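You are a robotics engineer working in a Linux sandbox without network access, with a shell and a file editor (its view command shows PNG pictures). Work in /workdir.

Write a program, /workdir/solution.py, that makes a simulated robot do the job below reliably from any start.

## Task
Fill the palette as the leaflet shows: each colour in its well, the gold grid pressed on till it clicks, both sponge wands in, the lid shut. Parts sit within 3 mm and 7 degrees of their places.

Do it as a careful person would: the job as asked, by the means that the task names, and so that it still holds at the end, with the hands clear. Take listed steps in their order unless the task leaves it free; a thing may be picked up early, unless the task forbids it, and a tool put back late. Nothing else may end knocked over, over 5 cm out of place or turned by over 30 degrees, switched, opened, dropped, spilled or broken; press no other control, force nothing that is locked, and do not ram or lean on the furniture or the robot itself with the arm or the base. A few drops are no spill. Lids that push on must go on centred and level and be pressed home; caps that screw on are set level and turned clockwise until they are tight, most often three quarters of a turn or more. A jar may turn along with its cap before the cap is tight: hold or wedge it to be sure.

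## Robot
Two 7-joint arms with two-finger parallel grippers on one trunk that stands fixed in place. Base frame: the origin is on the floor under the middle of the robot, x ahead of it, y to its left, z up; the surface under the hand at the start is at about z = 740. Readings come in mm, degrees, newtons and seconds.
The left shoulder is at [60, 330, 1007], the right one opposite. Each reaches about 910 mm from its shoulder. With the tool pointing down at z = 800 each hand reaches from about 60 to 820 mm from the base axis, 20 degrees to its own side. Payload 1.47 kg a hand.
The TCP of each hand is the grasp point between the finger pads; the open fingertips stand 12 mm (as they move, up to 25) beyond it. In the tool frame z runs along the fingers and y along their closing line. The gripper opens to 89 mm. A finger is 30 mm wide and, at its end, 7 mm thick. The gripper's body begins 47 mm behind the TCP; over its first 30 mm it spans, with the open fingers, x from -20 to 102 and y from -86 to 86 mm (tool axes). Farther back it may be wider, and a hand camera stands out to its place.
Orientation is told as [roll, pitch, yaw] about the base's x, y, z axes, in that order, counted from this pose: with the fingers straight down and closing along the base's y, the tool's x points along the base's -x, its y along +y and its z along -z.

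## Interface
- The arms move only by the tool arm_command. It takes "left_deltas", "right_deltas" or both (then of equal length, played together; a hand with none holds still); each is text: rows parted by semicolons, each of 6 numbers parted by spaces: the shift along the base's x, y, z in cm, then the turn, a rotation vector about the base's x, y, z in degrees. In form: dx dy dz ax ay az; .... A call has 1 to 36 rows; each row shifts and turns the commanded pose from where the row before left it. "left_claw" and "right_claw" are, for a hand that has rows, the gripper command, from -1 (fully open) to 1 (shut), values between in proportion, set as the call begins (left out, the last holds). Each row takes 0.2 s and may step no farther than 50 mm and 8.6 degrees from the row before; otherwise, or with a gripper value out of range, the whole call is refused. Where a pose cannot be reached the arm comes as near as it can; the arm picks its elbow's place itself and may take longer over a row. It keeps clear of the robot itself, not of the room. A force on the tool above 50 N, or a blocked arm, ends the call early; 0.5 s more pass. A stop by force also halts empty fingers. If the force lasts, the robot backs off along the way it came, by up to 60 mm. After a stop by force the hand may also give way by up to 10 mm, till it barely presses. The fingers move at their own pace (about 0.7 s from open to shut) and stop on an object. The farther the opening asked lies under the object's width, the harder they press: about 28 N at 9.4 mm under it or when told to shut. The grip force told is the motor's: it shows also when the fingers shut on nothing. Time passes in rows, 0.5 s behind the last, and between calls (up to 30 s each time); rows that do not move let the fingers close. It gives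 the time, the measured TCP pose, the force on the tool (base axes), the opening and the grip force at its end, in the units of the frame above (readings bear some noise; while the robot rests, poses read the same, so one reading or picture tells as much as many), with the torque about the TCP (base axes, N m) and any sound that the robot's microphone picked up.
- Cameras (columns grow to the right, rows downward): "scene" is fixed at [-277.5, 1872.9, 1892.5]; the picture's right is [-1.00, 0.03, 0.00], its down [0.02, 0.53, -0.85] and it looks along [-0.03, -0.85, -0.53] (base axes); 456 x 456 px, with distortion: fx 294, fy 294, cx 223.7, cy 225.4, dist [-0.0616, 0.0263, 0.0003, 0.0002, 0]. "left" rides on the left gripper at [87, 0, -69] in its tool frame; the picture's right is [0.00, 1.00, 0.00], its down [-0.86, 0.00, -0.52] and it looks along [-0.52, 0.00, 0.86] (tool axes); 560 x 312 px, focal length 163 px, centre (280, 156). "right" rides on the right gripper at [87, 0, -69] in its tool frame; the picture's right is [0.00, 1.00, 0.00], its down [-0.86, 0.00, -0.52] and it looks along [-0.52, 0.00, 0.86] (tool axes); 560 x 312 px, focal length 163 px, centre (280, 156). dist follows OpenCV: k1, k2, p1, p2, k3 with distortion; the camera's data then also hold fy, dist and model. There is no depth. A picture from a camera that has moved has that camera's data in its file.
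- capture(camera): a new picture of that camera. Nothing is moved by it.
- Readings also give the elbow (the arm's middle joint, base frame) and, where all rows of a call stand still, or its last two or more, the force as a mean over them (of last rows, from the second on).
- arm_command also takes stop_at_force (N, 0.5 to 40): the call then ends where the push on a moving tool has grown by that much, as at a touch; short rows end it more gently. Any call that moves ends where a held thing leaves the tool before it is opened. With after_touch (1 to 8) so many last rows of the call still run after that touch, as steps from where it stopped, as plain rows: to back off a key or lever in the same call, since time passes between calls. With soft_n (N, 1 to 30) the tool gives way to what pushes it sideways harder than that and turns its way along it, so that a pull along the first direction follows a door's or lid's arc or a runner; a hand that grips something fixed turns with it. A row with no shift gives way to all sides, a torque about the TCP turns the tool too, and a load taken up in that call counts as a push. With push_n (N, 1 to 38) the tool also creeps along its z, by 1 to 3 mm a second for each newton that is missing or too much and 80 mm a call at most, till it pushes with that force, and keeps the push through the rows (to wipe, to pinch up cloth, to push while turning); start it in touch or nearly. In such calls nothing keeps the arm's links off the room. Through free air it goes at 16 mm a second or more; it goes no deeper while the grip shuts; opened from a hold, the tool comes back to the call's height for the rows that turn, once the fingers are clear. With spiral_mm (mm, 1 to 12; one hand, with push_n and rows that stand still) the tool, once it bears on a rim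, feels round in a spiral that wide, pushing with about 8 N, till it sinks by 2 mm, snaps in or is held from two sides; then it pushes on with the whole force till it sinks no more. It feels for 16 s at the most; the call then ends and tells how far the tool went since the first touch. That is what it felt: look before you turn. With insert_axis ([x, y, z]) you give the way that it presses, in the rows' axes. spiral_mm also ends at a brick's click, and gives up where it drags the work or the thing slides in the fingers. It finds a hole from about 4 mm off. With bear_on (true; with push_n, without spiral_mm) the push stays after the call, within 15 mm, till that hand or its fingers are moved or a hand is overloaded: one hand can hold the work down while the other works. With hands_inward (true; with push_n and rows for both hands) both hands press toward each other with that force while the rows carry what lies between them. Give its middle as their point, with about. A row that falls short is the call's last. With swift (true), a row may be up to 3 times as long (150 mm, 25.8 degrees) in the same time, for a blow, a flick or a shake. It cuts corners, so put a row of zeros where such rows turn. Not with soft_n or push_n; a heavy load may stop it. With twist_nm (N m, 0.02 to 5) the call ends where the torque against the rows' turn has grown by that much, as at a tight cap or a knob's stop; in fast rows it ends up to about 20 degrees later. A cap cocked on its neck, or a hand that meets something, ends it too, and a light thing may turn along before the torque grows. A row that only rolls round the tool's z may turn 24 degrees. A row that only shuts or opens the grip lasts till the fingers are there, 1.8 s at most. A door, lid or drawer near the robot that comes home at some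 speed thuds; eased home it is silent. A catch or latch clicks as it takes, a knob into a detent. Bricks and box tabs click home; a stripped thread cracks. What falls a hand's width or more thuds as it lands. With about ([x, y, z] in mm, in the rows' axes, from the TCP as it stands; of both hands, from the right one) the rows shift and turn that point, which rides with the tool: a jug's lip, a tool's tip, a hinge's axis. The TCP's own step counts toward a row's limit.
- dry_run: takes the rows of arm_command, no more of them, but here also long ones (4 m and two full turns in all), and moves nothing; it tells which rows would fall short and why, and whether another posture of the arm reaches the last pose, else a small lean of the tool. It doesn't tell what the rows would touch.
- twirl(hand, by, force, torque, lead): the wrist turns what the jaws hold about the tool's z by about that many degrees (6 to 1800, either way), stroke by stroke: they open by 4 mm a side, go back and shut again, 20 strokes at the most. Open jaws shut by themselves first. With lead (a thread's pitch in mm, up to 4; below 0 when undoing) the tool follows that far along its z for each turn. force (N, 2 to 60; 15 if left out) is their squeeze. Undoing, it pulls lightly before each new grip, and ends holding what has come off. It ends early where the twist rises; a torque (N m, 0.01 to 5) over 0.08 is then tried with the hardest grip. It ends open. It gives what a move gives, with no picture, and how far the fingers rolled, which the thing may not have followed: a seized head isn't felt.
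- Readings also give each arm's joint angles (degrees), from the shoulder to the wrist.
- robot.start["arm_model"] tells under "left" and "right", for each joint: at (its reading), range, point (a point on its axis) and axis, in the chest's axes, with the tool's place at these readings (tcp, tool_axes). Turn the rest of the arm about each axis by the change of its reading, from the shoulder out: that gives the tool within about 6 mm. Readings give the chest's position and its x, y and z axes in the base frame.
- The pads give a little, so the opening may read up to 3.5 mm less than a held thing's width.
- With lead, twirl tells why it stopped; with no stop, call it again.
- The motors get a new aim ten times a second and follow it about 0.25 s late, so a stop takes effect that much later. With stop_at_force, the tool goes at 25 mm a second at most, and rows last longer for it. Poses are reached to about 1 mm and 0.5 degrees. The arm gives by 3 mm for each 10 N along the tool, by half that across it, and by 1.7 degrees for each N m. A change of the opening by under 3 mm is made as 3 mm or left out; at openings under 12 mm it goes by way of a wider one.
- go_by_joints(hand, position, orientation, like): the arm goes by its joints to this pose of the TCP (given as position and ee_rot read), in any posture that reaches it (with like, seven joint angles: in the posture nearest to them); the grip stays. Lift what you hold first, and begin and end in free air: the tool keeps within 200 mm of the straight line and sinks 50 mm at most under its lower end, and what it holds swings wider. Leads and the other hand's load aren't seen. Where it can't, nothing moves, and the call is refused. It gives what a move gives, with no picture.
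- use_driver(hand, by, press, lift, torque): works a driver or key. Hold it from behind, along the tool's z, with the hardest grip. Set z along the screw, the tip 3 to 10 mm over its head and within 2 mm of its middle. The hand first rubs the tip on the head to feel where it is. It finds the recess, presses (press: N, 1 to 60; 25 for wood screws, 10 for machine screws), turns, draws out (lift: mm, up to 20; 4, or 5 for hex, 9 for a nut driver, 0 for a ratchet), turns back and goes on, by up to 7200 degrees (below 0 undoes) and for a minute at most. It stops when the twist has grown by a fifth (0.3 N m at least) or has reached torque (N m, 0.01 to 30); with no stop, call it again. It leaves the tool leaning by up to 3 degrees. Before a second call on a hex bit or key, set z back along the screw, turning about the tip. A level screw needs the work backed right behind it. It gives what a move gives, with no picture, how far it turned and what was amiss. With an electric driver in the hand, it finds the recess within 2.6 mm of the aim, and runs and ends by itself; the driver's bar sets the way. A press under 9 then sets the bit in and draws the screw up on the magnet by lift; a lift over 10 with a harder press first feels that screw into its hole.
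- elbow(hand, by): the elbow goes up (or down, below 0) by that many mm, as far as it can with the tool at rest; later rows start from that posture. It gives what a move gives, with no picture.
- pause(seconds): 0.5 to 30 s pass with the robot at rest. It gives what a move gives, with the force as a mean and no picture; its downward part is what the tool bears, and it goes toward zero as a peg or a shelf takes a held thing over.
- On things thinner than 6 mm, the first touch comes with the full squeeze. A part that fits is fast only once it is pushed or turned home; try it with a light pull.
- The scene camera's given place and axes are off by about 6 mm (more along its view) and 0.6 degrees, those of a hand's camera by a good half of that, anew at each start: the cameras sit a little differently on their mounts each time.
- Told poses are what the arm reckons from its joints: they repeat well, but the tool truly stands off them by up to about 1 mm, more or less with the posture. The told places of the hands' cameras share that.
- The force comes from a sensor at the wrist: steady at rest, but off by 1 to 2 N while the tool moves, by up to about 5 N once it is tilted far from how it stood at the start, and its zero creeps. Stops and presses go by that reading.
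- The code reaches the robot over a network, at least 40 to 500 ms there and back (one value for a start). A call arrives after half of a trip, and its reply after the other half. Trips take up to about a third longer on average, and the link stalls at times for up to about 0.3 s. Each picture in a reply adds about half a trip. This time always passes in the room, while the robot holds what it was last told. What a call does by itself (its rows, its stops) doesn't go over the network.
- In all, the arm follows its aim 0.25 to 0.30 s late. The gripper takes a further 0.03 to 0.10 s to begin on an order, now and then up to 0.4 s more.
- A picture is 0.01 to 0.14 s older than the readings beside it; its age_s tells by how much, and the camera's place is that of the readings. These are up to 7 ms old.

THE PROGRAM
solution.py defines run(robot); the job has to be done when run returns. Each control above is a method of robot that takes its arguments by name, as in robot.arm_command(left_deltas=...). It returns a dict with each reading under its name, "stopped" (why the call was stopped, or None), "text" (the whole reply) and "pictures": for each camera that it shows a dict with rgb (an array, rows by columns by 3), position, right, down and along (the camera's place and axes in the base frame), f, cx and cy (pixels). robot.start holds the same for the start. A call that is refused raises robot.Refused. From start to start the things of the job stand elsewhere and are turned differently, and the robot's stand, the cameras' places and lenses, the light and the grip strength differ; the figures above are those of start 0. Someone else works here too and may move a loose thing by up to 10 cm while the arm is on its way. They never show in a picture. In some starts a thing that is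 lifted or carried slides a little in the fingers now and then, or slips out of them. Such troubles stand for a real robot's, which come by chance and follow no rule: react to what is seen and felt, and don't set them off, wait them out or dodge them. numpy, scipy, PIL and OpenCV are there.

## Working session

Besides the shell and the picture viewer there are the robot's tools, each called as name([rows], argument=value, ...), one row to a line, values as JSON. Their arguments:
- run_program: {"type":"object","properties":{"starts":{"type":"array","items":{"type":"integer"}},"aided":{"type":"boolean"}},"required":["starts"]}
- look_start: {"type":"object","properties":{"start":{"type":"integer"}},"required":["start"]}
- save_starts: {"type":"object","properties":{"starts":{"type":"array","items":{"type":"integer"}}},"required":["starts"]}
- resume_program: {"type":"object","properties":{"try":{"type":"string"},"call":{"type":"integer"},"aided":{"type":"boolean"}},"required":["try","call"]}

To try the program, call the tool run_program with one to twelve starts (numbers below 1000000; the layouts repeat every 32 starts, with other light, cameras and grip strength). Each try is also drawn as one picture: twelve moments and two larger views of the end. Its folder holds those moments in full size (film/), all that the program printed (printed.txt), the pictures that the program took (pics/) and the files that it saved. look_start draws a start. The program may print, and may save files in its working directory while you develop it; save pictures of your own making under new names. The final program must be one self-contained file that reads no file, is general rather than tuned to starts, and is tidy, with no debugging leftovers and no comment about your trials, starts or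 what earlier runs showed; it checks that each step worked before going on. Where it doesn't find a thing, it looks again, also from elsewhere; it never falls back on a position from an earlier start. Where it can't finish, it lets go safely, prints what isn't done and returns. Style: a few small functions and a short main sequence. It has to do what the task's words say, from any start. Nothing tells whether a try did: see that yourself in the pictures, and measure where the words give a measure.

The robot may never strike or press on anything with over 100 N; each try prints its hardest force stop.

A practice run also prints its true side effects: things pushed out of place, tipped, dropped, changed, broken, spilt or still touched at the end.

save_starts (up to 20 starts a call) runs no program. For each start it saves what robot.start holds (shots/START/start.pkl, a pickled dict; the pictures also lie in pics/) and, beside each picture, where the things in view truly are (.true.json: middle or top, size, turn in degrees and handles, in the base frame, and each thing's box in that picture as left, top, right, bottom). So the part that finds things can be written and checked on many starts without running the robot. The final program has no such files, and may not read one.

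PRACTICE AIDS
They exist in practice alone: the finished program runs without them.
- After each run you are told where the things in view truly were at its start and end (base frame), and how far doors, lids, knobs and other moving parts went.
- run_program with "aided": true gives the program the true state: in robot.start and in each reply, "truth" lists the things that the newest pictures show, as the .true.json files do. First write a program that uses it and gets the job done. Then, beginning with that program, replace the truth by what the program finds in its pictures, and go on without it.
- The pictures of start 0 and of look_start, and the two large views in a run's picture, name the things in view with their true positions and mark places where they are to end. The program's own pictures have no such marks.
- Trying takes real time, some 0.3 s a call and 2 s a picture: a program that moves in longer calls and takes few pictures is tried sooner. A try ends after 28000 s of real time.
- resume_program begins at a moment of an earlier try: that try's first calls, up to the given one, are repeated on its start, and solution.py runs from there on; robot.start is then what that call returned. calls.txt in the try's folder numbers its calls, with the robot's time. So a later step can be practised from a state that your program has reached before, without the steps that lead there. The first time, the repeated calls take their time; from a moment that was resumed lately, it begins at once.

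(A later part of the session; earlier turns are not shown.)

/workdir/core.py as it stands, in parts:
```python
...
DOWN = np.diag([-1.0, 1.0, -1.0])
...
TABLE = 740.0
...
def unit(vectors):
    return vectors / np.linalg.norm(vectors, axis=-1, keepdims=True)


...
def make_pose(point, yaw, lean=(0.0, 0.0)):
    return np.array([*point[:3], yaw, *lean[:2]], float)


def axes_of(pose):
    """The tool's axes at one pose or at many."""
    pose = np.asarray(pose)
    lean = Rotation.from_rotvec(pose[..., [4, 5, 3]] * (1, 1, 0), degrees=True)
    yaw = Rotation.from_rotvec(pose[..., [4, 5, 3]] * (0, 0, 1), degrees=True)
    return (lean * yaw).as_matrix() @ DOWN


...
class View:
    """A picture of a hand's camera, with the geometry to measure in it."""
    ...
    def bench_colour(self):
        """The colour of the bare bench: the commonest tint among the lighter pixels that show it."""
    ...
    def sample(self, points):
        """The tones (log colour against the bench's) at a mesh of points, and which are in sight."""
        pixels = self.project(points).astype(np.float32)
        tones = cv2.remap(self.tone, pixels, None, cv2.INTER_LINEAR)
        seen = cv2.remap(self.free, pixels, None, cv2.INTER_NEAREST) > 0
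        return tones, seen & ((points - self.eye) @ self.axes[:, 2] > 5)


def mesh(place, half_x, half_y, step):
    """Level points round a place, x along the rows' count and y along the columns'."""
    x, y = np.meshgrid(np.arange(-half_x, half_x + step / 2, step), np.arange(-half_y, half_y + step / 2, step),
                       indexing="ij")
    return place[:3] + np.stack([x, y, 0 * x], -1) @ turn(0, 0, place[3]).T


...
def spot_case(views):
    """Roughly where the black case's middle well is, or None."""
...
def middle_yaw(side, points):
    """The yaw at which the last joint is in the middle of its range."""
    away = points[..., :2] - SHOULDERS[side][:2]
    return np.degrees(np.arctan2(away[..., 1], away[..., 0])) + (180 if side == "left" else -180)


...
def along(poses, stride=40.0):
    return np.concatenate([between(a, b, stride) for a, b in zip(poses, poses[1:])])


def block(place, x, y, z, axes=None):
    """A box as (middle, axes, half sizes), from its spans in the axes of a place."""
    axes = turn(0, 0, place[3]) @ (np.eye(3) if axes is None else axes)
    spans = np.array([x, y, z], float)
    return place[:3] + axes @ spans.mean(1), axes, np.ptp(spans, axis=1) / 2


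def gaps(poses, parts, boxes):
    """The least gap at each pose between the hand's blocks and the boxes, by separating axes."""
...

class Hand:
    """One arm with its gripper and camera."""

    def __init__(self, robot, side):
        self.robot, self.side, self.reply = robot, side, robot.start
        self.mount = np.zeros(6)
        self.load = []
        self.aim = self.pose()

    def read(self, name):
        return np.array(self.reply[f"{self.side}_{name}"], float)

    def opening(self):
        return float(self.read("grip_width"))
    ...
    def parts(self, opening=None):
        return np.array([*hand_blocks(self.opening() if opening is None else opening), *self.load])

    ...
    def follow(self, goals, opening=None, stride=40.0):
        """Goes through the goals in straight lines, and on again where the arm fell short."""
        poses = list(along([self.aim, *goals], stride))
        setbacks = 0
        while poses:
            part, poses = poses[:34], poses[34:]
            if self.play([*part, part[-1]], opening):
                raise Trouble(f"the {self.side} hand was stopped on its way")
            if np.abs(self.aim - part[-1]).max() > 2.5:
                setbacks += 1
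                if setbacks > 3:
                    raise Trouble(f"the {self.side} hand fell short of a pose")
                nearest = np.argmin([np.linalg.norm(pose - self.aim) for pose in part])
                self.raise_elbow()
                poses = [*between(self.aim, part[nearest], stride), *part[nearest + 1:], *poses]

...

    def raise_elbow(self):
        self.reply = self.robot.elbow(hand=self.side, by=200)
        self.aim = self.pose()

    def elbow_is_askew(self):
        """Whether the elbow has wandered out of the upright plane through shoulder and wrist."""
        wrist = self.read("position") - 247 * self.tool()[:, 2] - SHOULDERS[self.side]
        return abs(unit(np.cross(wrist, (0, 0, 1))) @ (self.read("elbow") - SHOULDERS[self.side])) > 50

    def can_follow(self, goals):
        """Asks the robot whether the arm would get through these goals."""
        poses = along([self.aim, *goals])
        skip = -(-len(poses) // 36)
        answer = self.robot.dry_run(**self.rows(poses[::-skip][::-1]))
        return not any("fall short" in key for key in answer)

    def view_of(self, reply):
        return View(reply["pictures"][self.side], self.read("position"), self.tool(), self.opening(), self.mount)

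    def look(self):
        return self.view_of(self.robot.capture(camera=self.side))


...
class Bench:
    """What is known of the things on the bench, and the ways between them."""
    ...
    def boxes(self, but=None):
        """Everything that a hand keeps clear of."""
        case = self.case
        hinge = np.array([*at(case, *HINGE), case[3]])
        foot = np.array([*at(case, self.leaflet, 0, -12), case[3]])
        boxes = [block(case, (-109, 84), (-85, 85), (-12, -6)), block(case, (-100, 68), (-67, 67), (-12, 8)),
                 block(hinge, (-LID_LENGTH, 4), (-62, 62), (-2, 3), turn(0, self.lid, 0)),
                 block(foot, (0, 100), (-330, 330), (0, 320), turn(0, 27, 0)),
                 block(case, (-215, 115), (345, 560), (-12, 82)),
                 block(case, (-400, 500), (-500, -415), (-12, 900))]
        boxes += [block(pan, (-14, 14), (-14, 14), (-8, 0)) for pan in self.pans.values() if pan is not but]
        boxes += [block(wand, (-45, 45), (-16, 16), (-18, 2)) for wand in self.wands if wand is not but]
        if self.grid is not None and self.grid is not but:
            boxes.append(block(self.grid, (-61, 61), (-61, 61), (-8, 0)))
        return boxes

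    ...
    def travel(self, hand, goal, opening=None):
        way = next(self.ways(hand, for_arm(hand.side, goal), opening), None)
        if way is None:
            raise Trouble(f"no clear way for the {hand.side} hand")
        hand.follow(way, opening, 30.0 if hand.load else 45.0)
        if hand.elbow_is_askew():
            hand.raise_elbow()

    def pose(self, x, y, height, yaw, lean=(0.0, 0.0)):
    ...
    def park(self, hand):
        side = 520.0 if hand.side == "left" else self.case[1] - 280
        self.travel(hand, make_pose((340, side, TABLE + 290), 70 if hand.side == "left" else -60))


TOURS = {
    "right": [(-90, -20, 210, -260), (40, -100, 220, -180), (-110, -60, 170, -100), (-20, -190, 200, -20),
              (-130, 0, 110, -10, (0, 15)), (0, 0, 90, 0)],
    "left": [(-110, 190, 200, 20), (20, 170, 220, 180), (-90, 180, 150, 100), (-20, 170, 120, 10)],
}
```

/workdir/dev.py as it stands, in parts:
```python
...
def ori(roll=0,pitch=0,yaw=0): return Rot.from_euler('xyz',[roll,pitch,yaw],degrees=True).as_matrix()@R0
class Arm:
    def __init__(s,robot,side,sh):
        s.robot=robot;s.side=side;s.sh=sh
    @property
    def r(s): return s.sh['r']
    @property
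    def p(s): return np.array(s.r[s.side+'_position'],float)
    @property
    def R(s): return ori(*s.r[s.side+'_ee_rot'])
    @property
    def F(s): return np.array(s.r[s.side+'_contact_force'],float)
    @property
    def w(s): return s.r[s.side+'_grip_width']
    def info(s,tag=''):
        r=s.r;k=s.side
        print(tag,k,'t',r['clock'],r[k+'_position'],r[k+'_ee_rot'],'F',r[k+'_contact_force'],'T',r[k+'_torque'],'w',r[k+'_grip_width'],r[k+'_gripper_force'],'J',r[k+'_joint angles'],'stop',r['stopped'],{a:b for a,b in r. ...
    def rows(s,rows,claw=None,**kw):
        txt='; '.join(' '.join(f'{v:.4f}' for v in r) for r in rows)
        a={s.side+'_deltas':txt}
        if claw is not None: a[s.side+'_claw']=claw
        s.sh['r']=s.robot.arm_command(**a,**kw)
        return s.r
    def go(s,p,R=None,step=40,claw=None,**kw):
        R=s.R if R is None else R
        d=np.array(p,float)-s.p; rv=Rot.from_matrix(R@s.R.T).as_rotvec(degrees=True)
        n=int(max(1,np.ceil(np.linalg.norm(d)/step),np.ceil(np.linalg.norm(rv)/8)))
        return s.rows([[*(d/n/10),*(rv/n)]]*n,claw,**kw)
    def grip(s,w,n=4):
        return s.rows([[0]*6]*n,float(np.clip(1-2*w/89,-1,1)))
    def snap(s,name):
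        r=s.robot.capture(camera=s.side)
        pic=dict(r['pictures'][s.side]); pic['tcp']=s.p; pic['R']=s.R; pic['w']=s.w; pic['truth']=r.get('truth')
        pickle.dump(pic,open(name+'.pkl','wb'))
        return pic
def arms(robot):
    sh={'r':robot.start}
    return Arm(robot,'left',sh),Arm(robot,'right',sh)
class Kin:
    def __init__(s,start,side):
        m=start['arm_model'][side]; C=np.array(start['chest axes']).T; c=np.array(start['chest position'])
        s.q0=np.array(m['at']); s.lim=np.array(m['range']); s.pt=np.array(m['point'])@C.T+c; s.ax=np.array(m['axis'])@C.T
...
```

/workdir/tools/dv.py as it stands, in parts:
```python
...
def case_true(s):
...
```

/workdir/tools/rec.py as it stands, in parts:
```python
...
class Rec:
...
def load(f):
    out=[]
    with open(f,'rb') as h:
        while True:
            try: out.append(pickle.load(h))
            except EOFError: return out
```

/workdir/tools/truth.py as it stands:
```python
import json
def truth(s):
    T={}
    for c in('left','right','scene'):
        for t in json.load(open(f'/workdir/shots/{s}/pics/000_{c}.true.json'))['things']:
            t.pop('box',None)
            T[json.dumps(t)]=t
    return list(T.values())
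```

View /workdir/view/t.png

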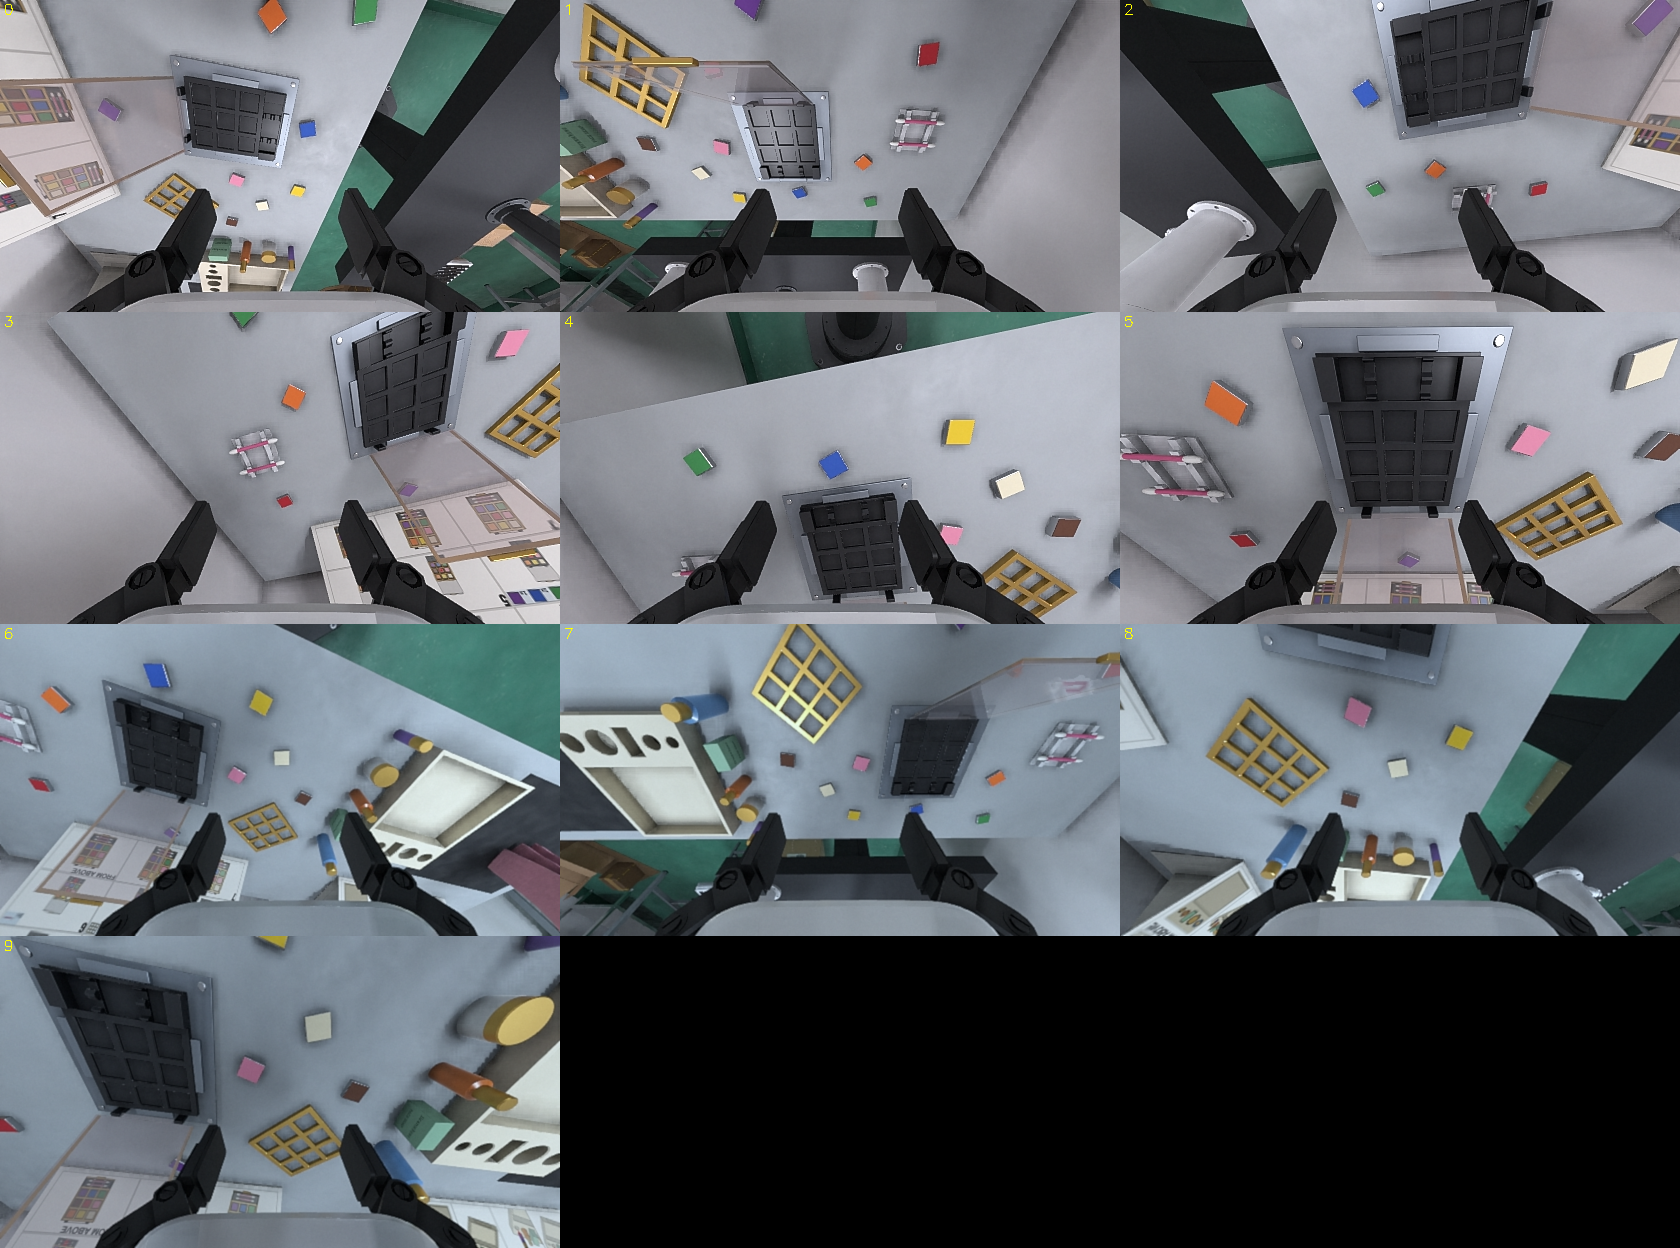

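```bash
cd /workdir && python - <<'E'
s=open('src/p3_move.py').read()
s=s.replace('''class Hand:
    """One arm with its gripper and camera."""

    def __init__(self, robot, side):
        self.robot, self.side, self.reply = robot, side, robot.start
''','''class Arm:
    """The joints of an arm, to foresee where its elbow goes."""

    def __init__(self, start, side):
        model, chest = start["arm_model"][side], np.array(start["chest axes"]).T
        self.zero, self.ranges = np.array(model["at"]), np.array(model["range"])
        self.points = np.array([*model["point"], model["tcp"]]) @ chest.T + start["chest position"]
        self.lines = unit(np.array(model["axis"]) @ chest.T)
        self.tool = chest @ np.array(model["tool_axes"]).T
        self.elbow_bound = -np.inf

    def forward(self, joints):
        """A point and the direction of each joint's axis, the TCP as the last point, and the tool's axes."""
        points, lines, tool = self.points.copy(), self.lines.copy(), self.tool
        swings = Rotation.from_rotvec(self.lines * (joints - self.zero)[:, None], degrees=True).as_matrix()
        for index in reversed(range(7)):
            points[index:] = points[index] + (points[index:] - points[index]) @ swings[index].T
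            lines[index:], tool = lines[index:] @ swings[index].T, swings[index] @ tool
        return points, lines, tool

    def solve(self, joints, pose, third=None):
        """The joints at a pose nearby, reached with the least motion or with a given angle of the third."""
        goal = axes_of(pose)
        for _ in range(3 if third is None else 14):
            points, lines, tool = self.forward(joints)
            rates = np.vstack([np.cross(lines, points[7] - points[:7]).T, lines.T])
            miss = np.r_[pose[:3] - points[7], Rotation.from_matrix(goal @ tool.T).as_rotvec()]
            if third is not None:
                rates, miss = np.vstack([rates, np.eye(7)[2]]), np.r_[miss, np.clip(np.radians(third - joints[2]), -0.2, 0.2)]
            joints = joints + np.degrees(np.clip(np.linalg.lstsq(rates, miss, rcond=None)[0], -0.5, 0.5))
        return joints

    def good_for(self, joints, poses):
        """Through how many of the poses the joints stay in their ranges and the elbow up and off the wall."""
        for count, pose in enumerate(poses):
            joints = self.solve(joints, pose)
            inside = np.all((joints > self.ranges[:, 0] + 3) & (joints < self.ranges[:, 1] - 3))
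            if not inside or abs(joints[2]) > 50 or self.forward(joints)[0][3, 1] < self.elbow_bound:
                return count
        return len(poses)


class Hand:
    """One arm with its gripper and camera."""

    def __init__(self, robot, side):
        self.robot, self.side, self.reply = robot, side, robot.start
        self.arm = Arm(robot.start, side)
''')
s=s.replace('''                self.raise_elbow()
                poses = [*between''','''                poses = [*between''')
a=s.index('    def raise_elbow'); b=s.index('    def can_follow')
s=s[:a]+'''    def good_for(self, poses):
        return self.arm.good_for(self.read("joint angles"), poses)

    def swivel(self, poses):
        """Swings the elbow, with the tool at rest in free air, to suit the poses that come next."""
        postures = [self.arm.solve(self.read("joint angles"), self.aim, third) for third in (0, -12, 12, -25, 25, -40, 40)]
        joints = max(postures, key=lambda joints: self.arm.good_for(joints, [self.aim, *poses]))
        try:
            self.reply = self.robot.go_by_joints(hand=self.side, position=self.read("position").tolist(),
                                                 orientation=self.read("ee_rot").tolist(), like=joints.tolist())
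        except self.robot.Refused:
            return
        self.aim = self.pose()

'''+s[b:]
open('src/p3_move.py','w').write(s)
s=open('src/p4_bench.py').read()
s=s.replace('''        hand.follow(way, opening, 30.0 if hand.load else 45.0)
        if hand.elbow_is_askew():
            hand.raise_elbow()
''','''        poses = along([hand.aim, *way], 30.0 if hand.load else 45.0)
        while len(poses):
            if hand.good_for(poses) < len(poses) and gaps(hand.aim, hand.parts(), self.boxes())[0] > 18:
                hand.swivel(poses)
            count = max(hand.good_for(poses), 3)
            hand.follow(poses[:count], opening, 48.0)
            poses = poses[count:]
''')
s=s.replace('''        side = 520.0 if hand.side == "left" else self.case[1] - 280
        self.travel(hand, make_pose((340, side, TABLE + 290), 70 if hand.side == "left" else -60))''','''        spot = np.array([340, 480 if hand.side == "left" else self.case[1] - 260, TABLE + 280])
        self.travel(hand, make_pose(spot, middle_yaw(hand.side, spot) + (-100 if hand.side == "left" else 100)))''')
s=s.replace('''        boxes = [block(case, (-109, 84)''','''        boxes = [block(case, (-250, 400), (-415, 900), (-40, -12)), block(case, (-109, 84)''')
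open('src/p4_bench.py','w').write(s)
E
cat > solution.py <<'E'
import sys,time; sys.path[:0]=['/workdir','/workdir/tools']
from core import *
from rec import Rec
def run(robot):
    robot=Rec(robot)
    L,R=Hand(robot,'left'),Hand(robot,'right')
    b=Bench(spot_case([h.view_of(robot.start) for h in (L,R)]))
    R.arm.elbow_bound=b.case[1]-270
    for h,o in((L,R),(R,L)):
        b.park(o)
        for x,y,z,yaw,*lean in TOURS[h.side]:
            try:
                b.travel(h,b.pose(x,y,z,yaw,*lean)); h.look()
            except Trouble as e: print(e,x,y,z,yaw)
    print(R.reply['clock'])
E
cd tools && python - <<'E'
from dv import *
for s in range(32):
    T=truth(s); n=[t['name'] for t in T]
    print(s,case_true(s),sum('pan' in x for x in n),n.count('sponge wand'),n.count('gold grid'),end=' | ')
print([t for t in truth(4) if 'wand' in t['name'] or 'rest' in t['name']])
E
```

```text
0 [635.5 -70. ] 9 2 1 | 1 [ 585.5 -120. ] 9 2 1 | 2 [635.5 -70. ] 9 2 1 | 3 [585.5 -70. ] 9 2 1 | 4 [ 585.5 -120. ] 9 2 1 | 5 [635.5 -70. ] 9 2 1 | 6 [535.5 -70. ] 9 2 1 | 7 [ 535.5 -170. ] 9 2 1 | 8 [535.5 -70. ] 9 2 1 | 9 [635.5 -70. ] 9 2 1 | 10 [ 535.5 -120. ] 9 2 1 | 11 [435.5 -70. ] 9 2 1 | 12 [ 585.5 -120. ] 9 2 1 | 13 [535.5 -70. ] 9 2 1 | 14 [535.5 -70. ] 9 2 1 | 15 [435.5 -70. ] 6 2 1 | 16 [535.5 -70. ] 9 2 1 | 17 [ 585.5 -120. ] 9 2 1 | 18 [535.5 -70. ] 9 2 1 | 19 [535.5 -70. ] 9 2 1 | 20 [ 585.5 -120. ] 9 2 1 | 21 [535.5 -70. ] 9 2 1 | 22 [535.5 -70. ] 9 2 1 | 23 [ 635.5 -120. ] 9 2 1 | 24 [535.5 -70. ] 9 2 1 | 25 [ 585.5 -120. ] 9 2 1 | 26 [635.5 -70. ] 9 2 1 | 27 [535.5 -70. ] 9 2 1 | 28 [ 635.5 -120. ] 9 2 1 | 29 [585.5 -70. ] 9 2 1 | 30 [535.5 -70. ] 9 2 1 | 31 [635.5 -70. ] 9 2 1 | [{'name': 'sponge wand', 'centre': [575.0, -360.0, 755.0], 'size': [8.0, 8.0, 87.0], 'yaw':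 176.0, 'tilt': 90, 'foot_top_z': [750.0, 760.0]}, {'name': 'sponge wand', 'centre': [619.0, -363.0, 755.0], 'size': [8.0, 8.0, 87.0], 'yaw': 176.0, 'tilt': 90, 'foot_top_z': [750.0, 760.0]}, {'name': 'applicator rest', 'centre': [596.0, -361.0, 748.0], 'size': [70.0, 80.0, 16.0], 'yaw': -94.0, 'tilt': 0, 'foot_top_z': [740.0, 756.0]}]
```

run_program(starts=[0,8,11,21,28,47], aided=true)

```text
start 0: the program ran to its end; ended at 59 s after 28 calls; force stops 0; side effects: none; picture: runs/016_start0/film.png
truly, at the start (base frame, mm): cream colour pan middle [543.0, -204.0, 744.0], turned 132.0 degrees; yellow colour pan middle [450.0, -238.0, 744.0], turned -135.0 degrees; orange colour pan middle [578.0, -284.0, 744.0], turned 174.0 degrees; pink colour pan middle [484.0, -108.0, 744.0], turned -43.0 degrees; red colour pan middle [608.0, -225.0, 744.0], turned -74.0 degrees; brown colour pan middle [707.0, 44.0, 744.0], turned 72.0 degrees; green colour pan middle [475.0, 20.0, 744.0], turned 121.0 degrees; blue colour pan middle [461.0, 182.0, 744.0], turned 26.0 degrees; purple colour pan middle [778.0, -110.0, 744.0], turned -31.0 degrees; sponge wand middle [677.0, -263.0, 755.0], turned 164.0 degrees; sponge wand middle [719.0, -276.0, 755.0], turned 164.0 degrees; gold grid middle [657.0, 172.0, 744.0], turned 132.0 degrees; balm stick middle [446.0, 300.0, 771.0], turned -84.0 degrees; cream jar middle [511.0, 300.0, 760.0], turned -84.0 degrees; serum bottle middle [576.0, 300.0, 778.0], turned -84.0 degrees; palette case middle [622.0, -70.0, 754.0], turned -90.0 degrees
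truly, at the end (base frame, mm): cream colour pan middle [543.0, -204.0, 744.0], turned 132.0 degrees; orange colour pan middle [578.0, -284.0, 744.0], turned 174.0 degrees; red colour pan middle [608.0, -225.0, 744.0], turned -74.0 degrees; brown colour pan middle [707.0, 44.0, 744.0], turned 72.0 degrees; blue colour pan middle [461.0, 182.0, 744.0], turned 26.0 degrees; purple colour pan middle [778.0, -110.0, 744.0], turned -31.0 degrees; sponge wand middle [677.0, -263.0, 755.0], turned 164.0 degrees; sponge wand middle [719.0, -276.0, 755.0], turned 164.0 degrees; gold grid middle [657.0, 172.0, 744.0], turned 132.0 degrees; palette case middle [622.0, -70.0, 754.0], turned -90.0 degrees; palette lid middle [731.0, -70.0, 839.0], turned to 112.0 degrees (shut 0.0, open 112.0); applicator rest middle [698.0, -269.0, 748.0], turned -106.0 degrees; leaflet middle [939.0, -109.0, 873.0], turned -90.0 degrees; balm stick middle [446.0, 300.0, 771.0], turned -84.0 degrees; cream jar middle [511.0, 300.0, 760.0], turned -84.0 degrees; soap carton middle [646.0, 300.0, 765.0], turned -84.0 degrees
truly, parts that move: palette lid turns from 0 (shut) to 112 (open) degrees: 112 at the start, 112 to 112 on the way, 112 at the end
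57.9

start 8: the program ran to its end; ended at 55 s after 28 calls; force stops 0; side effects: none; picture: runs/016_start8/film.png
truly, at the start (base frame, mm): cream colour pan middle [418.0, 121.0, 744.0], turned -169.0 degrees; yellow colour pan middle [335.0, -174.0, 744.0], turned -32.0 degrees; orange colour pan middle [501.0, -217.0, 744.0], turned -171.0 degrees; pink colour pan middle [399.0, 35.0, 744.0], turned -47.0 degrees; red colour pan middle [449.0, -266.0, 744.0], turned -6.0 degrees; brown colour pan middle [675.0, -77.0, 744.0], turned 146.0 degrees; green colour pan middle [555.0, -283.0, 744.0], turned 42.0 degrees; blue colour pan middle [340.0, 23.0, 744.0], turned 102.0 degrees; purple colour pan middle [360.0, 242.0, 744.0], turned 32.0 degrees; sponge wand middle [656.0, -263.0, 755.0], turned -175.0 degrees; sponge wand middle [700.0, -260.0, 755.0], turned -175.0 degrees; gold grid middle [611.0, 150.0, 744.0], turned -54.0 degrees; palette lid middle [631.0, -70.0, 839.0], turned to 112.0 degrees (shut 0.0, open 112.0); palette case middle [522.0, -70.0, 754.0], turned -90.0 degrees; serum bottle middle [476.0, 300.0, 778.0], turned -84.0 degrees; cream jar middle [411.0, 300.0, 760.0], turned -84.0 degrees
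truly, at the end (base frame, mm): cream colour pan middle [418.0, 121.0, 744.0], turned -169.0 degrees; orange colour pan middle [501.0, -217.0, 744.0], turned -171.0 degrees; pink colour pan middle [399.0, 35.0, 744.0], turned -47.0 degrees; red colour pan middle [449.0, -266.0, 744.0], turned -6.0 degrees; brown colour pan middle [675.0, -77.0, 744.0], turned 146.0 degrees; green colour pan middle [555.0, -283.0, 744.0], turned 42.0 degrees; purple colour pan middle [360.0, 242.0, 744.0], turned 32.0 degrees; sponge wand middle [656.0, -263.0, 755.0], turned -175.0 degrees; sponge wand middle [700.0, -260.0, 755.0], turned -175.0 degrees; gold grid middle [611.0, 150.0, 744.0], turned -54.0 degrees; palette case middle [522.0, -70.0, 754.0], turned -90.0 degrees; palette lid middle [631.0, -70.0, 839.0], turned to 112.0 degrees (shut 0.0, open 112.0); applicator rest middle [678.0, -261.0, 748.0], turned -85.0 degrees; balm stick middle [346.0, 300.0, 771.0], turned -84.0 degrees; gift tray middle [476.0, 460.0, 758.0], turned -90.0 degrees; cream jar middle [411.0, 300.0, 760.0], turned -84.0 degrees
truly, parts that move: palette lid turns from 0 (shut) to 112 (open) degrees: 112 at the start, 112 to 112 on the way, 112 at the end
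54.7

start 11: the program ran to its end; ended at 50 s after 27 calls; force stops 0; side effects: none; picture: runs/016_start11/film.png
truly, at the start (base frame, mm): cream colour pan middle [479.0, 91.0, 744.0], turned -123.0 degrees; yellow colour pan middle [348.0, 58.0, 744.0], turned 48.0 degrees; orange colour pan middle [567.0, -69.0, 744.0], turned 115.0 degrees; pink colour pan middle [254.0, -23.0, 744.0], turned 9.0 degrees; red colour pan middle [365.0, -197.0, 744.0], turned -170.0 degrees; brown colour pan middle [288.0, -205.0, 744.0], turned 28.0 degrees; green colour pan middle [437.0, -261.0, 744.0], turned -108.0 degrees; blue colour pan middle [250.0, 107.0, 744.0], turned -163.0 degrees; purple colour pan middle [326.0, 239.0, 744.0], turned -78.0 degrees; sponge wand middle [546.0, -260.0, 755.0], turned -163.0 degrees; sponge wand middle [588.0, -248.0, 755.0], turned -163.0 degrees; gold grid middle [502.0, 196.0, 744.0], turned -86.0 degrees; palette lid middle [531.0, -70.0, 839.0], turned to 112.0 degrees (shut 0.0, open 112.0); palette case middle [422.0, -70.0, 754.0], turned -90.0 degrees; applicator rest middle [566.0, -254.0, 748.0], turned -73.0 degrees; serum bottle middle [376.0, 300.0, 778.0], turned -84.0 degrees
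truly, at the end (base frame, mm): cream colour pan middle [479.0, 91.0, 744.0], turned -123.0 degrees; yellow colour pan middle [348.0, 58.0, 744.0], turned 48.0 degrees; orange colour pan middle [567.0, -69.0, 744.0], turned 115.0 degrees; red colour pan middle [365.0, -197.0, 744.0], turned -170.0 degrees; green colour pan middle [437.0, -261.0, 744.0], turned -108.0 degrees; purple colour pan middle [326.0, 239.0, 744.0], turned -78.0 degrees; sponge wand middle [546.0, -260.0, 755.0], turned -163.0 degrees; sponge wand middle [588.0, -248.0, 755.0], turned -163.0 degrees; gold grid middle [502.0, 196.0, 744.0], turned -86.0 degrees; palette case middle [422.0, -70.0, 754.0], turned -90.0 degrees; palette lid middle [531.0, -70.0, 839.0], turned to 112.0 degrees (shut 0.0, open 112.0); applicator rest middle [566.0, -254.0, 748.0], turned -73.0 degrees; gift tray middle [376.0, 460.0, 758.0], turned -90.0 degrees; leaflet middle [742.0, -25.0, 873.0], turned -91.0 degrees; serum bottle middle [376.0, 300.0, 778.0], turned -84.0 degrees; cream jar middle [311.0, 300.0, 760.0], turned -84.0 degrees
truly, parts that move: palette lid turns from 0 (shut) to 112 (open) degrees: 112 at the start, 112 to 112 on the way, 112 at the end
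49.8

start 21: the program ran to its end; ended at 62 s after 26 calls; force stops 0; side effects: none; picture: runs/016_start21/film.png
truly, at the start (base frame, mm): cream colour pan middle [342.0, -16.0, 744.0], turned -98.0 degrees; yellow colour pan middle [441.0, -221.0, 744.0], turned 10.0 degrees; orange colour pan middle [711.0, -120.0, 744.0], turned -4.0 degrees; pink colour pan middle [363.0, -86.0, 744.0], turned 99.0 degrees; red colour pan middle [413.0, -346.0, 744.0], turned -153.0 degrees; brown colour pan middle [680.0, 46.0, 744.0], turned -43.0 degrees; green colour pan middle [367.0, -296.0, 744.0], turned -5.0 degrees; blue colour pan middle [526.0, -251.0, 744.0], turned 0.0 degrees; purple colour pan middle [657.0, -83.0, 744.0], turned 20.0 degrees; sponge wand middle [593.0, -264.0, 755.0], turned -162.0 degrees; sponge wand middle [635.0, -250.0, 755.0], turned -162.0 degrees; gold grid middle [669.0, 177.0, 744.0], turned 91.0 degrees; palette lid middle [631.0, -70.0, 839.0], turned to 112.0 degrees (shut 0.0, open 112.0); palette case middle [522.0, -70.0, 754.0], turned -90.0 degrees; serum bottle middle [476.0, 300.0, 778.0], turned -84.0 degrees; toner bottle middle [621.0, 300.0, 785.0], turned -84.0 degrees
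truly, at the end (base frame, mm): yellow colour pan middle [441.0, -221.0, 744.0], turned 10.0 degrees; orange colour pan middle [711.0, -120.0, 744.0], turned -4.0 degrees; brown colour pan middle [680.0, 46.0, 744.0], turned -43.0 degrees; blue colour pan middle [526.0, -251.0, 744.0], turned 0.0 degrees; purple colour pan middle [657.0, -83.0, 744.0], turned 20.0 degrees; sponge wand middle [593.0, -264.0, 755.0], turned -162.0 degrees; sponge wand middle [635.0, -250.0, 755.0], turned -162.0 degrees; gold grid middle [669.0, 177.0, 744.0], turned 91.0 degrees; palette case middle [522.0, -70.0, 754.0], turned -90.0 degrees; palette lid middle [631.0, -70.0, 839.0], turned to 112.0 degrees (shut 0.0, open 112.0); applicator rest middle [613.0, -257.0, 748.0], turned -72.0 degrees; balm stick middle [346.0, 300.0, 771.0], turned -84.0 degrees; leaflet middle [851.0, -114.0, 873.0], turned -91.0 degrees; gift tray middle [476.0, 460.0, 758.0], turned -90.0 degrees; cream jar middle [411.0, 300.0, 760.0], turned -84.0 degrees; serum bottle middle [476.0, 300.0, 778.0], turned -84.0 degrees
truly, parts that move: palette lid turns from 0 (shut) to 112 (open) degrees: 112 at the start, 112 to 112 on the way, 112 at the end
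61.5

start 28: the program ran to its end; ended at 45 s after 24 calls; force stops 0; side effects: none; picture: runs/016_start28/film.png
truly, at the start (base frame, mm): cream colour pan middle [433.0, -23.0, 744.0], turned 8.0 degrees; yellow colour pan middle [728.0, -450.0, 744.0], turned -16.0 degrees; orange colour pan middle [521.0, -277.0, 744.0], turned -124.0 degrees; pink colour pan middle [570.0, 76.0, 744.0], turned -97.0 degrees; red colour pan middle [493.0, -1.0, 744.0], turned -19.0 degrees; brown colour pan middle [564.0, 192.0, 744.0], turned -74.0 degrees; green colour pan middle [635.0, -240.0, 744.0], turned -9.0 degrees; blue colour pan middle [696.0, 179.0, 744.0], turned -78.0 degrees; purple colour pan middle [461.0, -309.0, 744.0], turned 87.0 degrees; sponge wand middle [666.0, -334.0, 755.0], turned 169.0 degrees; sponge wand middle [710.0, -342.0, 755.0], turned 169.0 degrees; gold grid middle [689.0, 64.0, 744.0], turned -99.0 degrees; applicator rest middle [687.0, -338.0, 748.0], turned -101.0 degrees; palette case middle [622.0, -120.0, 754.0], turned -90.0 degrees; balm stick middle [446.0, 250.0, 771.0], turned -84.0 degrees; palette lid middle [731.0, -120.0, 839.0], turned to 112.0 degrees (shut 0.0, open 112.0)
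truly, at the end (base frame, mm): yellow colour pan middle [728.0, -450.0, 744.0], turned -16.0 degrees; orange colour pan middle [521.0, -277.0, 744.0], turned -124.0 degrees; pink colour pan middle [570.0, 76.0, 744.0], turned -97.0 degrees; red colour pan middle [493.0, -1.0, 744.0], turned -19.0 degrees; brown colour pan middle [564.0, 192.0, 744.0], turned -74.0 degrees; green colour pan middle [635.0, -240.0, 744.0], turned -9.0 degrees; blue colour pan middle [696.0, 179.0, 744.0], turned -78.0 degrees; sponge wand middle [666.0, -334.0, 755.0], turned 169.0 degrees; sponge wand middle [710.0, -342.0, 755.0], turned 169.0 degrees; gold grid middle [689.0, 64.0, 744.0], turned -99.0 degrees; palette case middle [622.0, -120.0, 754.0], turned -90.0 degrees; palette lid middle [731.0, -120.0, 839.0], turned to 112.0 degrees (shut 0.0, open 112.0); applicator rest middle [687.0, -338.0, 748.0], turned -101.0 degrees; leaflet middle [953.0, -168.0, 873.0], turned -94.0 degrees; balm stick middle [446.0, 250.0, 771.0], turned -84.0 degrees; soap carton middle [646.0, 250.0, 765.0], turned -84.0 degrees
truly, parts that move: palette lid turns from 0 (shut) to 112 (open) degrees: 112 at the start, 112 to 112 on the way, 112 at the end
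44.9

start 47: the program ran to its end; ended at 49 s after 28 calls; force stops 0; side effects: none; picture: runs/016_start47/film.png
truly, at the start (base frame, mm): cream colour pan middle [621.0, -71.0, 744.0], turned 160.0 degrees; yellow colour pan middle [278.0, -225.0, 744.0], turned 153.0 degrees; orange colour pan middle [247.0, -59.0, 744.0], turned 127.0 degrees; red colour pan middle [301.0, 26.0, 744.0], turned -55.0 degrees; brown colour pan middle [419.0, 195.0, 744.0], turned 120.0 degrees; green colour pan middle [371.0, -224.0, 744.0], turned 39.0 degrees; purple colour pan middle [438.0, 119.0, 744.0], turned -148.0 degrees; sponge wand middle [515.0, -275.0, 755.0], turned 164.0 degrees; sponge wand middle [557.0, -287.0, 755.0], turned 164.0 degrees; gold grid middle [551.0, 154.0, 744.0], turned -3.0 degrees; palette lid middle [531.0, -70.0, 839.0], turned to 112.0 degrees (shut 0.0, open 112.0); applicator rest middle [535.0, -280.0, 748.0], turned -106.0 degrees; palette case middle [422.0, -70.0, 754.0], turned -90.0 degrees; toner bottle middle [521.0, 300.0, 785.0], turned -84.0 degrees; soap carton middle [446.0, 300.0, 765.0], turned -84.0 degrees; serum bottle middle [376.0, 300.0, 778.0], turned -84.0 degrees
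truly, at the end (base frame, mm): cream colour pan middle [621.0, -71.0, 744.0], turned 160.0 degrees; red colour pan middle [301.0, 26.0, 744.0], turned -55.0 degrees; brown colour pan middle [419.0, 195.0, 744.0], turned 120.0 degrees; green colour pan middle [371.0, -224.0, 744.0], turned 39.0 degrees; purple colour pan middle [438.0, 119.0, 744.0], turned -148.0 degrees; sponge wand middle [515.0, -275.0, 755.0], turned 164.0 degrees; sponge wand middle [557.0, -287.0, 755.0], turned 164.0 degrees; gold grid middle [551.0, 154.0, 744.0], turned -3.0 degrees; palette case middle [422.0, -70.0, 754.0], turned -90.0 degrees; palette lid middle [531.0, -70.0, 839.0], turned to 112.0 degrees (shut 0.0, open 112.0); applicator rest middle [535.0, -280.0, 748.0], turned -106.0 degrees; gift tray middle [376.0, 460.0, 758.0], turned -90.0 degrees; serum bottle middle [376.0, 300.0, 778.0], turned -84.0 degrees; leaflet middle [764.0, -65.0, 873.0], turned -90.0 degrees; cream jar middle [311.0, 300.0, 760.0], turned -84.0 degrees; balm stick middle [246.0, 300.0, 771.0], turned -84.0 degrees
truly, parts that move: palette lid turns from 0 (shut) to 112 (open) degrees: 112 at the start, 112 to 112 on the way, 112 at the end
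48.3
```

```bash
cd /workdir/tools && cat >> dv.py <<'E'
from rec import load
ORDER='cream yellow orange pink red brown green blue purple'.split()
TOURLOGS=[f'/workdir/runs/014_start{s}/log.pkl' for s in(4,7,15,17,25,26,29)]+[f'/workdir/runs/016_start{s}/log.pkl' for s in(0,8,11,21,28,47)]
def view_of(r,h,mount=np.zeros(6)):
    v=View(r['pictures'][h],np.array(r[h+'_position']),Rotation.from_euler('xyz',r[h+'_ee_rot'],degrees=True).as_matrix()@DOWN,r[h+'_grip_width'],mount); v.side=h; v.truth=r.get('truth'); return v
def tour(f):
    L=load(f); V=[view_of(r,a['camera']) for k,a,r in L if k=='capture']
    T={}
    for k,a,r in L:
        for t in r.get('truth',[]):
            n=t['name'].split()[0] if 'pan' in t['name'] else t['name']
            if n=='sponge wand':
                n='wand0' if 'wand0' not in T or np.allclose(T['wand0']['centre'],t['centre'],atol=3) else 'wand1'
            T.setdefault(n,t)
    return V,T,L[0][2]
E
cat > t2.py <<'E'
from dv import *
S={c:[] for c in ORDER}
for f in TOURLOGS:
    V,T,st=tour(f)
    print(f[14:-8],[V[i].bench_colour().round().astype(int).tolist() for i in(0,5,6)])
    for v in V:
        for c in ORDER:
            p=np.array([*T[c]['centre'][:2],748,0]); t,s=v.sample(mesh(p,5,5,2.5))
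            if s.all() and np.linalg.norm(p[:3]-v.eye)<400: S[c].append(np.median(t.reshape(-1,3),0))
for c in ORDER:
    a=np.array(S[c]); m=a.mean(1); t=a-m[:,None]
    print(c,len(a),'med',np.median(a,0).round(2),'lum',np.percentile(m,[5,25,50,75,95]).round(2),'tint',np.median(t,0).round(2),'dev',np.percentile(np.linalg.norm(t-np.median(t,0),axis=1),[50,75,90]).round(2))
im=np.full((700,1400,3),255,np.uint8)
col=dict(cream=(180,170,120),yellow=(230,200,0),orange=(255,120,0),pink=(255,120,200),red=(200,0,0),brown=(100,50,20),green=(0,160,0),blue=(0,0,255),purple=(120,0,180))
for c in ORDER:
    for a in S[c]:
        x=(a[0]-a[1])/2**.5; y=(a[0]+a[1]-2*a[2])/6**.5
        cv2.circle(im,(int(250+x*300),int(400-y*250)),2,col[c],-1)
        cv2.circle(im,(int(950+np.arctan2(y,x)*120),int(250-a.mean()*300)),2,col[c],-1)
cv2.drawMarker(im,(250,400),(0,0,0))
cv2.imwrite('../view/t.png',im[...,::-1])
E
python t2.py
```

```text
Traceback (most recent call last):
  File "/workdir/tools/t2.py", line 4, in <module>
    V,T,st=tour(f)
           ~~~~^^^
  File "/workdir/tools/dv.py", line 39, in tour
    L=load(f); V=[view_of(r,a['camera']) for k,a,r in L if k=='capture']
                  ~~~~~~~^^^^^^^^^^^^^^^
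  File "/workdir/tools/dv.py", line 37, in view_of
    v=View(r['pictures'][h],np.array(r[h+'_position']),Rotation.from_euler('xyz',r[h+'_ee_rot'],degrees=True).as_matrix()@DOWN,r[h+'_grip_width'],mount); v.side=h; v.truth=r.get('truth'); return v
                                     ~^^^^^^^^^^^^^^^
KeyError: 'right_position'
```

View /workdir/view/t.png

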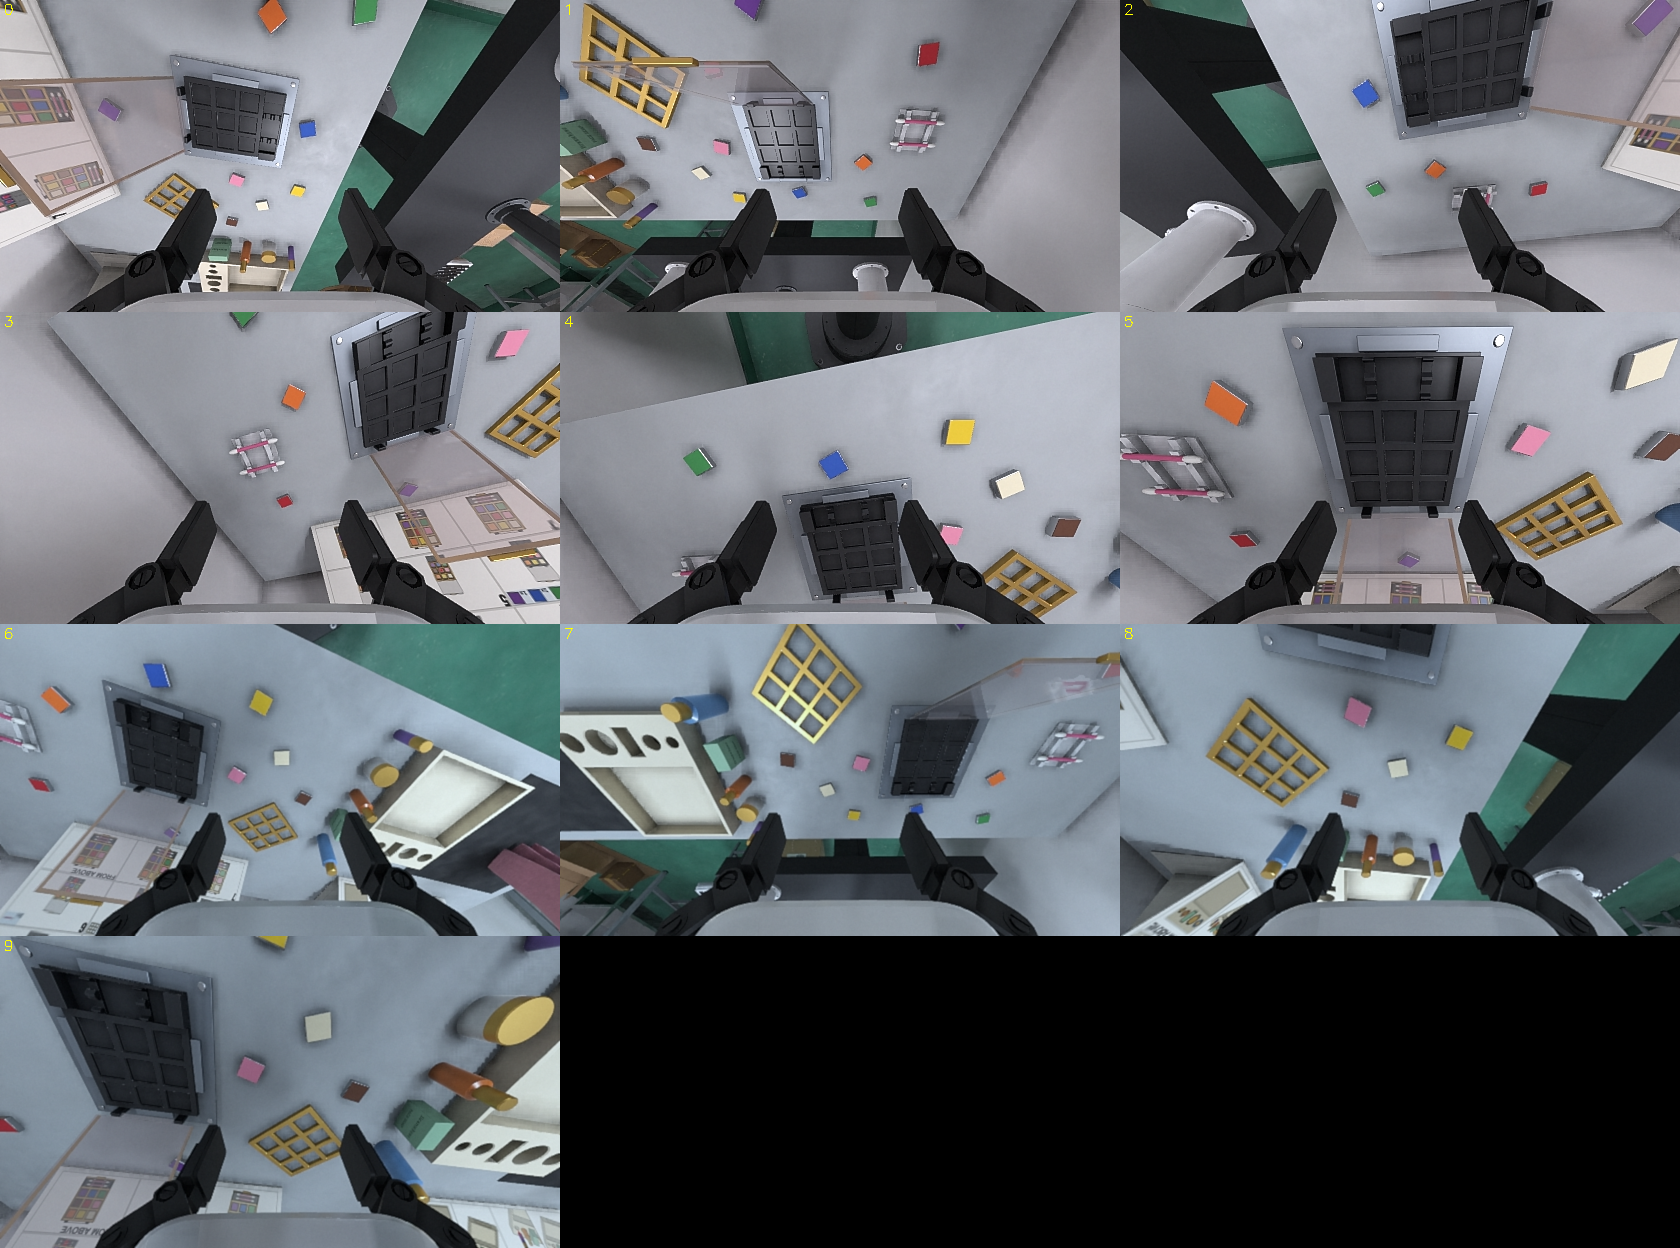

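```bash
cd /workdir/tools && python - <<'E'
s=open('dv.py').read()
s=s.replace("""    L=load(f); V=[view_of(r,a['camera']) for k,a,r in L if k=='capture']
""","""    L=load(f); V=views_in(L)
""").replace("def tour(f):","""def views_in(L,only=None):
    V=[]
    for n,(k,a,r) in enumerate(L):
        if 'right_position' in r: last=r
        if k=='capture' and (only is None or n in only): V.append(view_of({**last,**r},a['camera'])); V[-1].call=n
    return V
def tour(f):""")
open('dv.py','w').write(s)
E
python t2.py
```

```text
014_start4 [[173, 176, 185], [156, 159, 168], [144, 160, 175]]
014_start7 [[175, 170, 166], [160, 155, 151], [153, 154, 153]]
014_start15 [[138, 139, 138], [146, 147, 146], [135, 136, 138]]
014_start17 [[141, 149, 153], [121, 129, 132], [123, 126, 128]]
014_start25 [[143, 139, 128], [153, 148, 136], [137, 138, 130]]
014_start26 [[142, 149, 159], [140, 147, 157], [144, 151, 161]]
014_start29 [[146, 149, 150], [137, 140, 141], [151, 149, 150]]
016_start0 [[167, 173, 177], [119, 128, 132], [113, 121, 125]]
016_start8 [[165, 168, 173], [165, 166, 172], [158, 159, 164]]
016_start11 [[158, 161, 161], [145, 150, 147], [129, 133, 130]]
016_start21 [[162, 161, 163], [174, 176, 175], [200, 203, 201]]
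016_start28 [[148, 153, 157], [155, 165, 170], [143, 152, 157]]
016_start47 [[137, 134, 130], [143, 141, 140], [135, 134, 132]]
cream 70 med [0.22 0.16 0.01] lum [-0.03  0.05  0.13  0.22  0.29] tint [ 0.09  0.03 -0.12] dev [0.01 0.02 0.03]
yellow 50 med [ 0.3   0.12 -1.03] lum [-0.37 -0.3  -0.2  -0.15 -0.11] tint [ 0.5   0.32 -0.82] dev [0.01 0.03 0.03]
orange 61 med [ 0.25 -0.39 -1.03] lum [-0.55 -0.47 -0.38 -0.33 -0.28] tint [ 0.65 -0.01 -0.65] dev [0.01 0.03 0.42]
pink 60 med [ 0.3  -0.16 -0.01] lum [-0.15 -0.03  0.04  0.09  0.15] tint [ 0.27 -0.21 -0.06] dev [0.01 0.02 0.02]
red 59 med [ 0.03 -1.1  -0.98] lum [-0.86 -0.76 -0.67 -0.62 -0.45] tint [ 0.74 -0.43 -0.31] dev [0.01 0.02 0.11]
brown 72 med [-0.48 -0.83 -1.  ] lum [-0.97 -0.83 -0.77 -0.73 -0.47] tint [ 0.3  -0.06 -0.24] dev [0.01 0.02 0.24]
green 51 med [-0.78 -0.19 -0.69] lum [-0.74 -0.64 -0.56 -0.5  -0.44] tint [-0.23  0.37 -0.13] dev [0.01 0.01 0.03]
blue 55 med [-0.95 -0.58  0.03] lum [-0.69 -0.62 -0.5  -0.44 -0.41] tint [-0.46 -0.08  0.53] dev [0.01 0.01 0.02]
purple 56 med [-0.35 -0.8  -0.14] lum [-0.68 -0.46 -0.42 -0.38 -0.32] tint [ 0.08 -0.39  0.3 ] dev [0.01 0.24 0.31]
```

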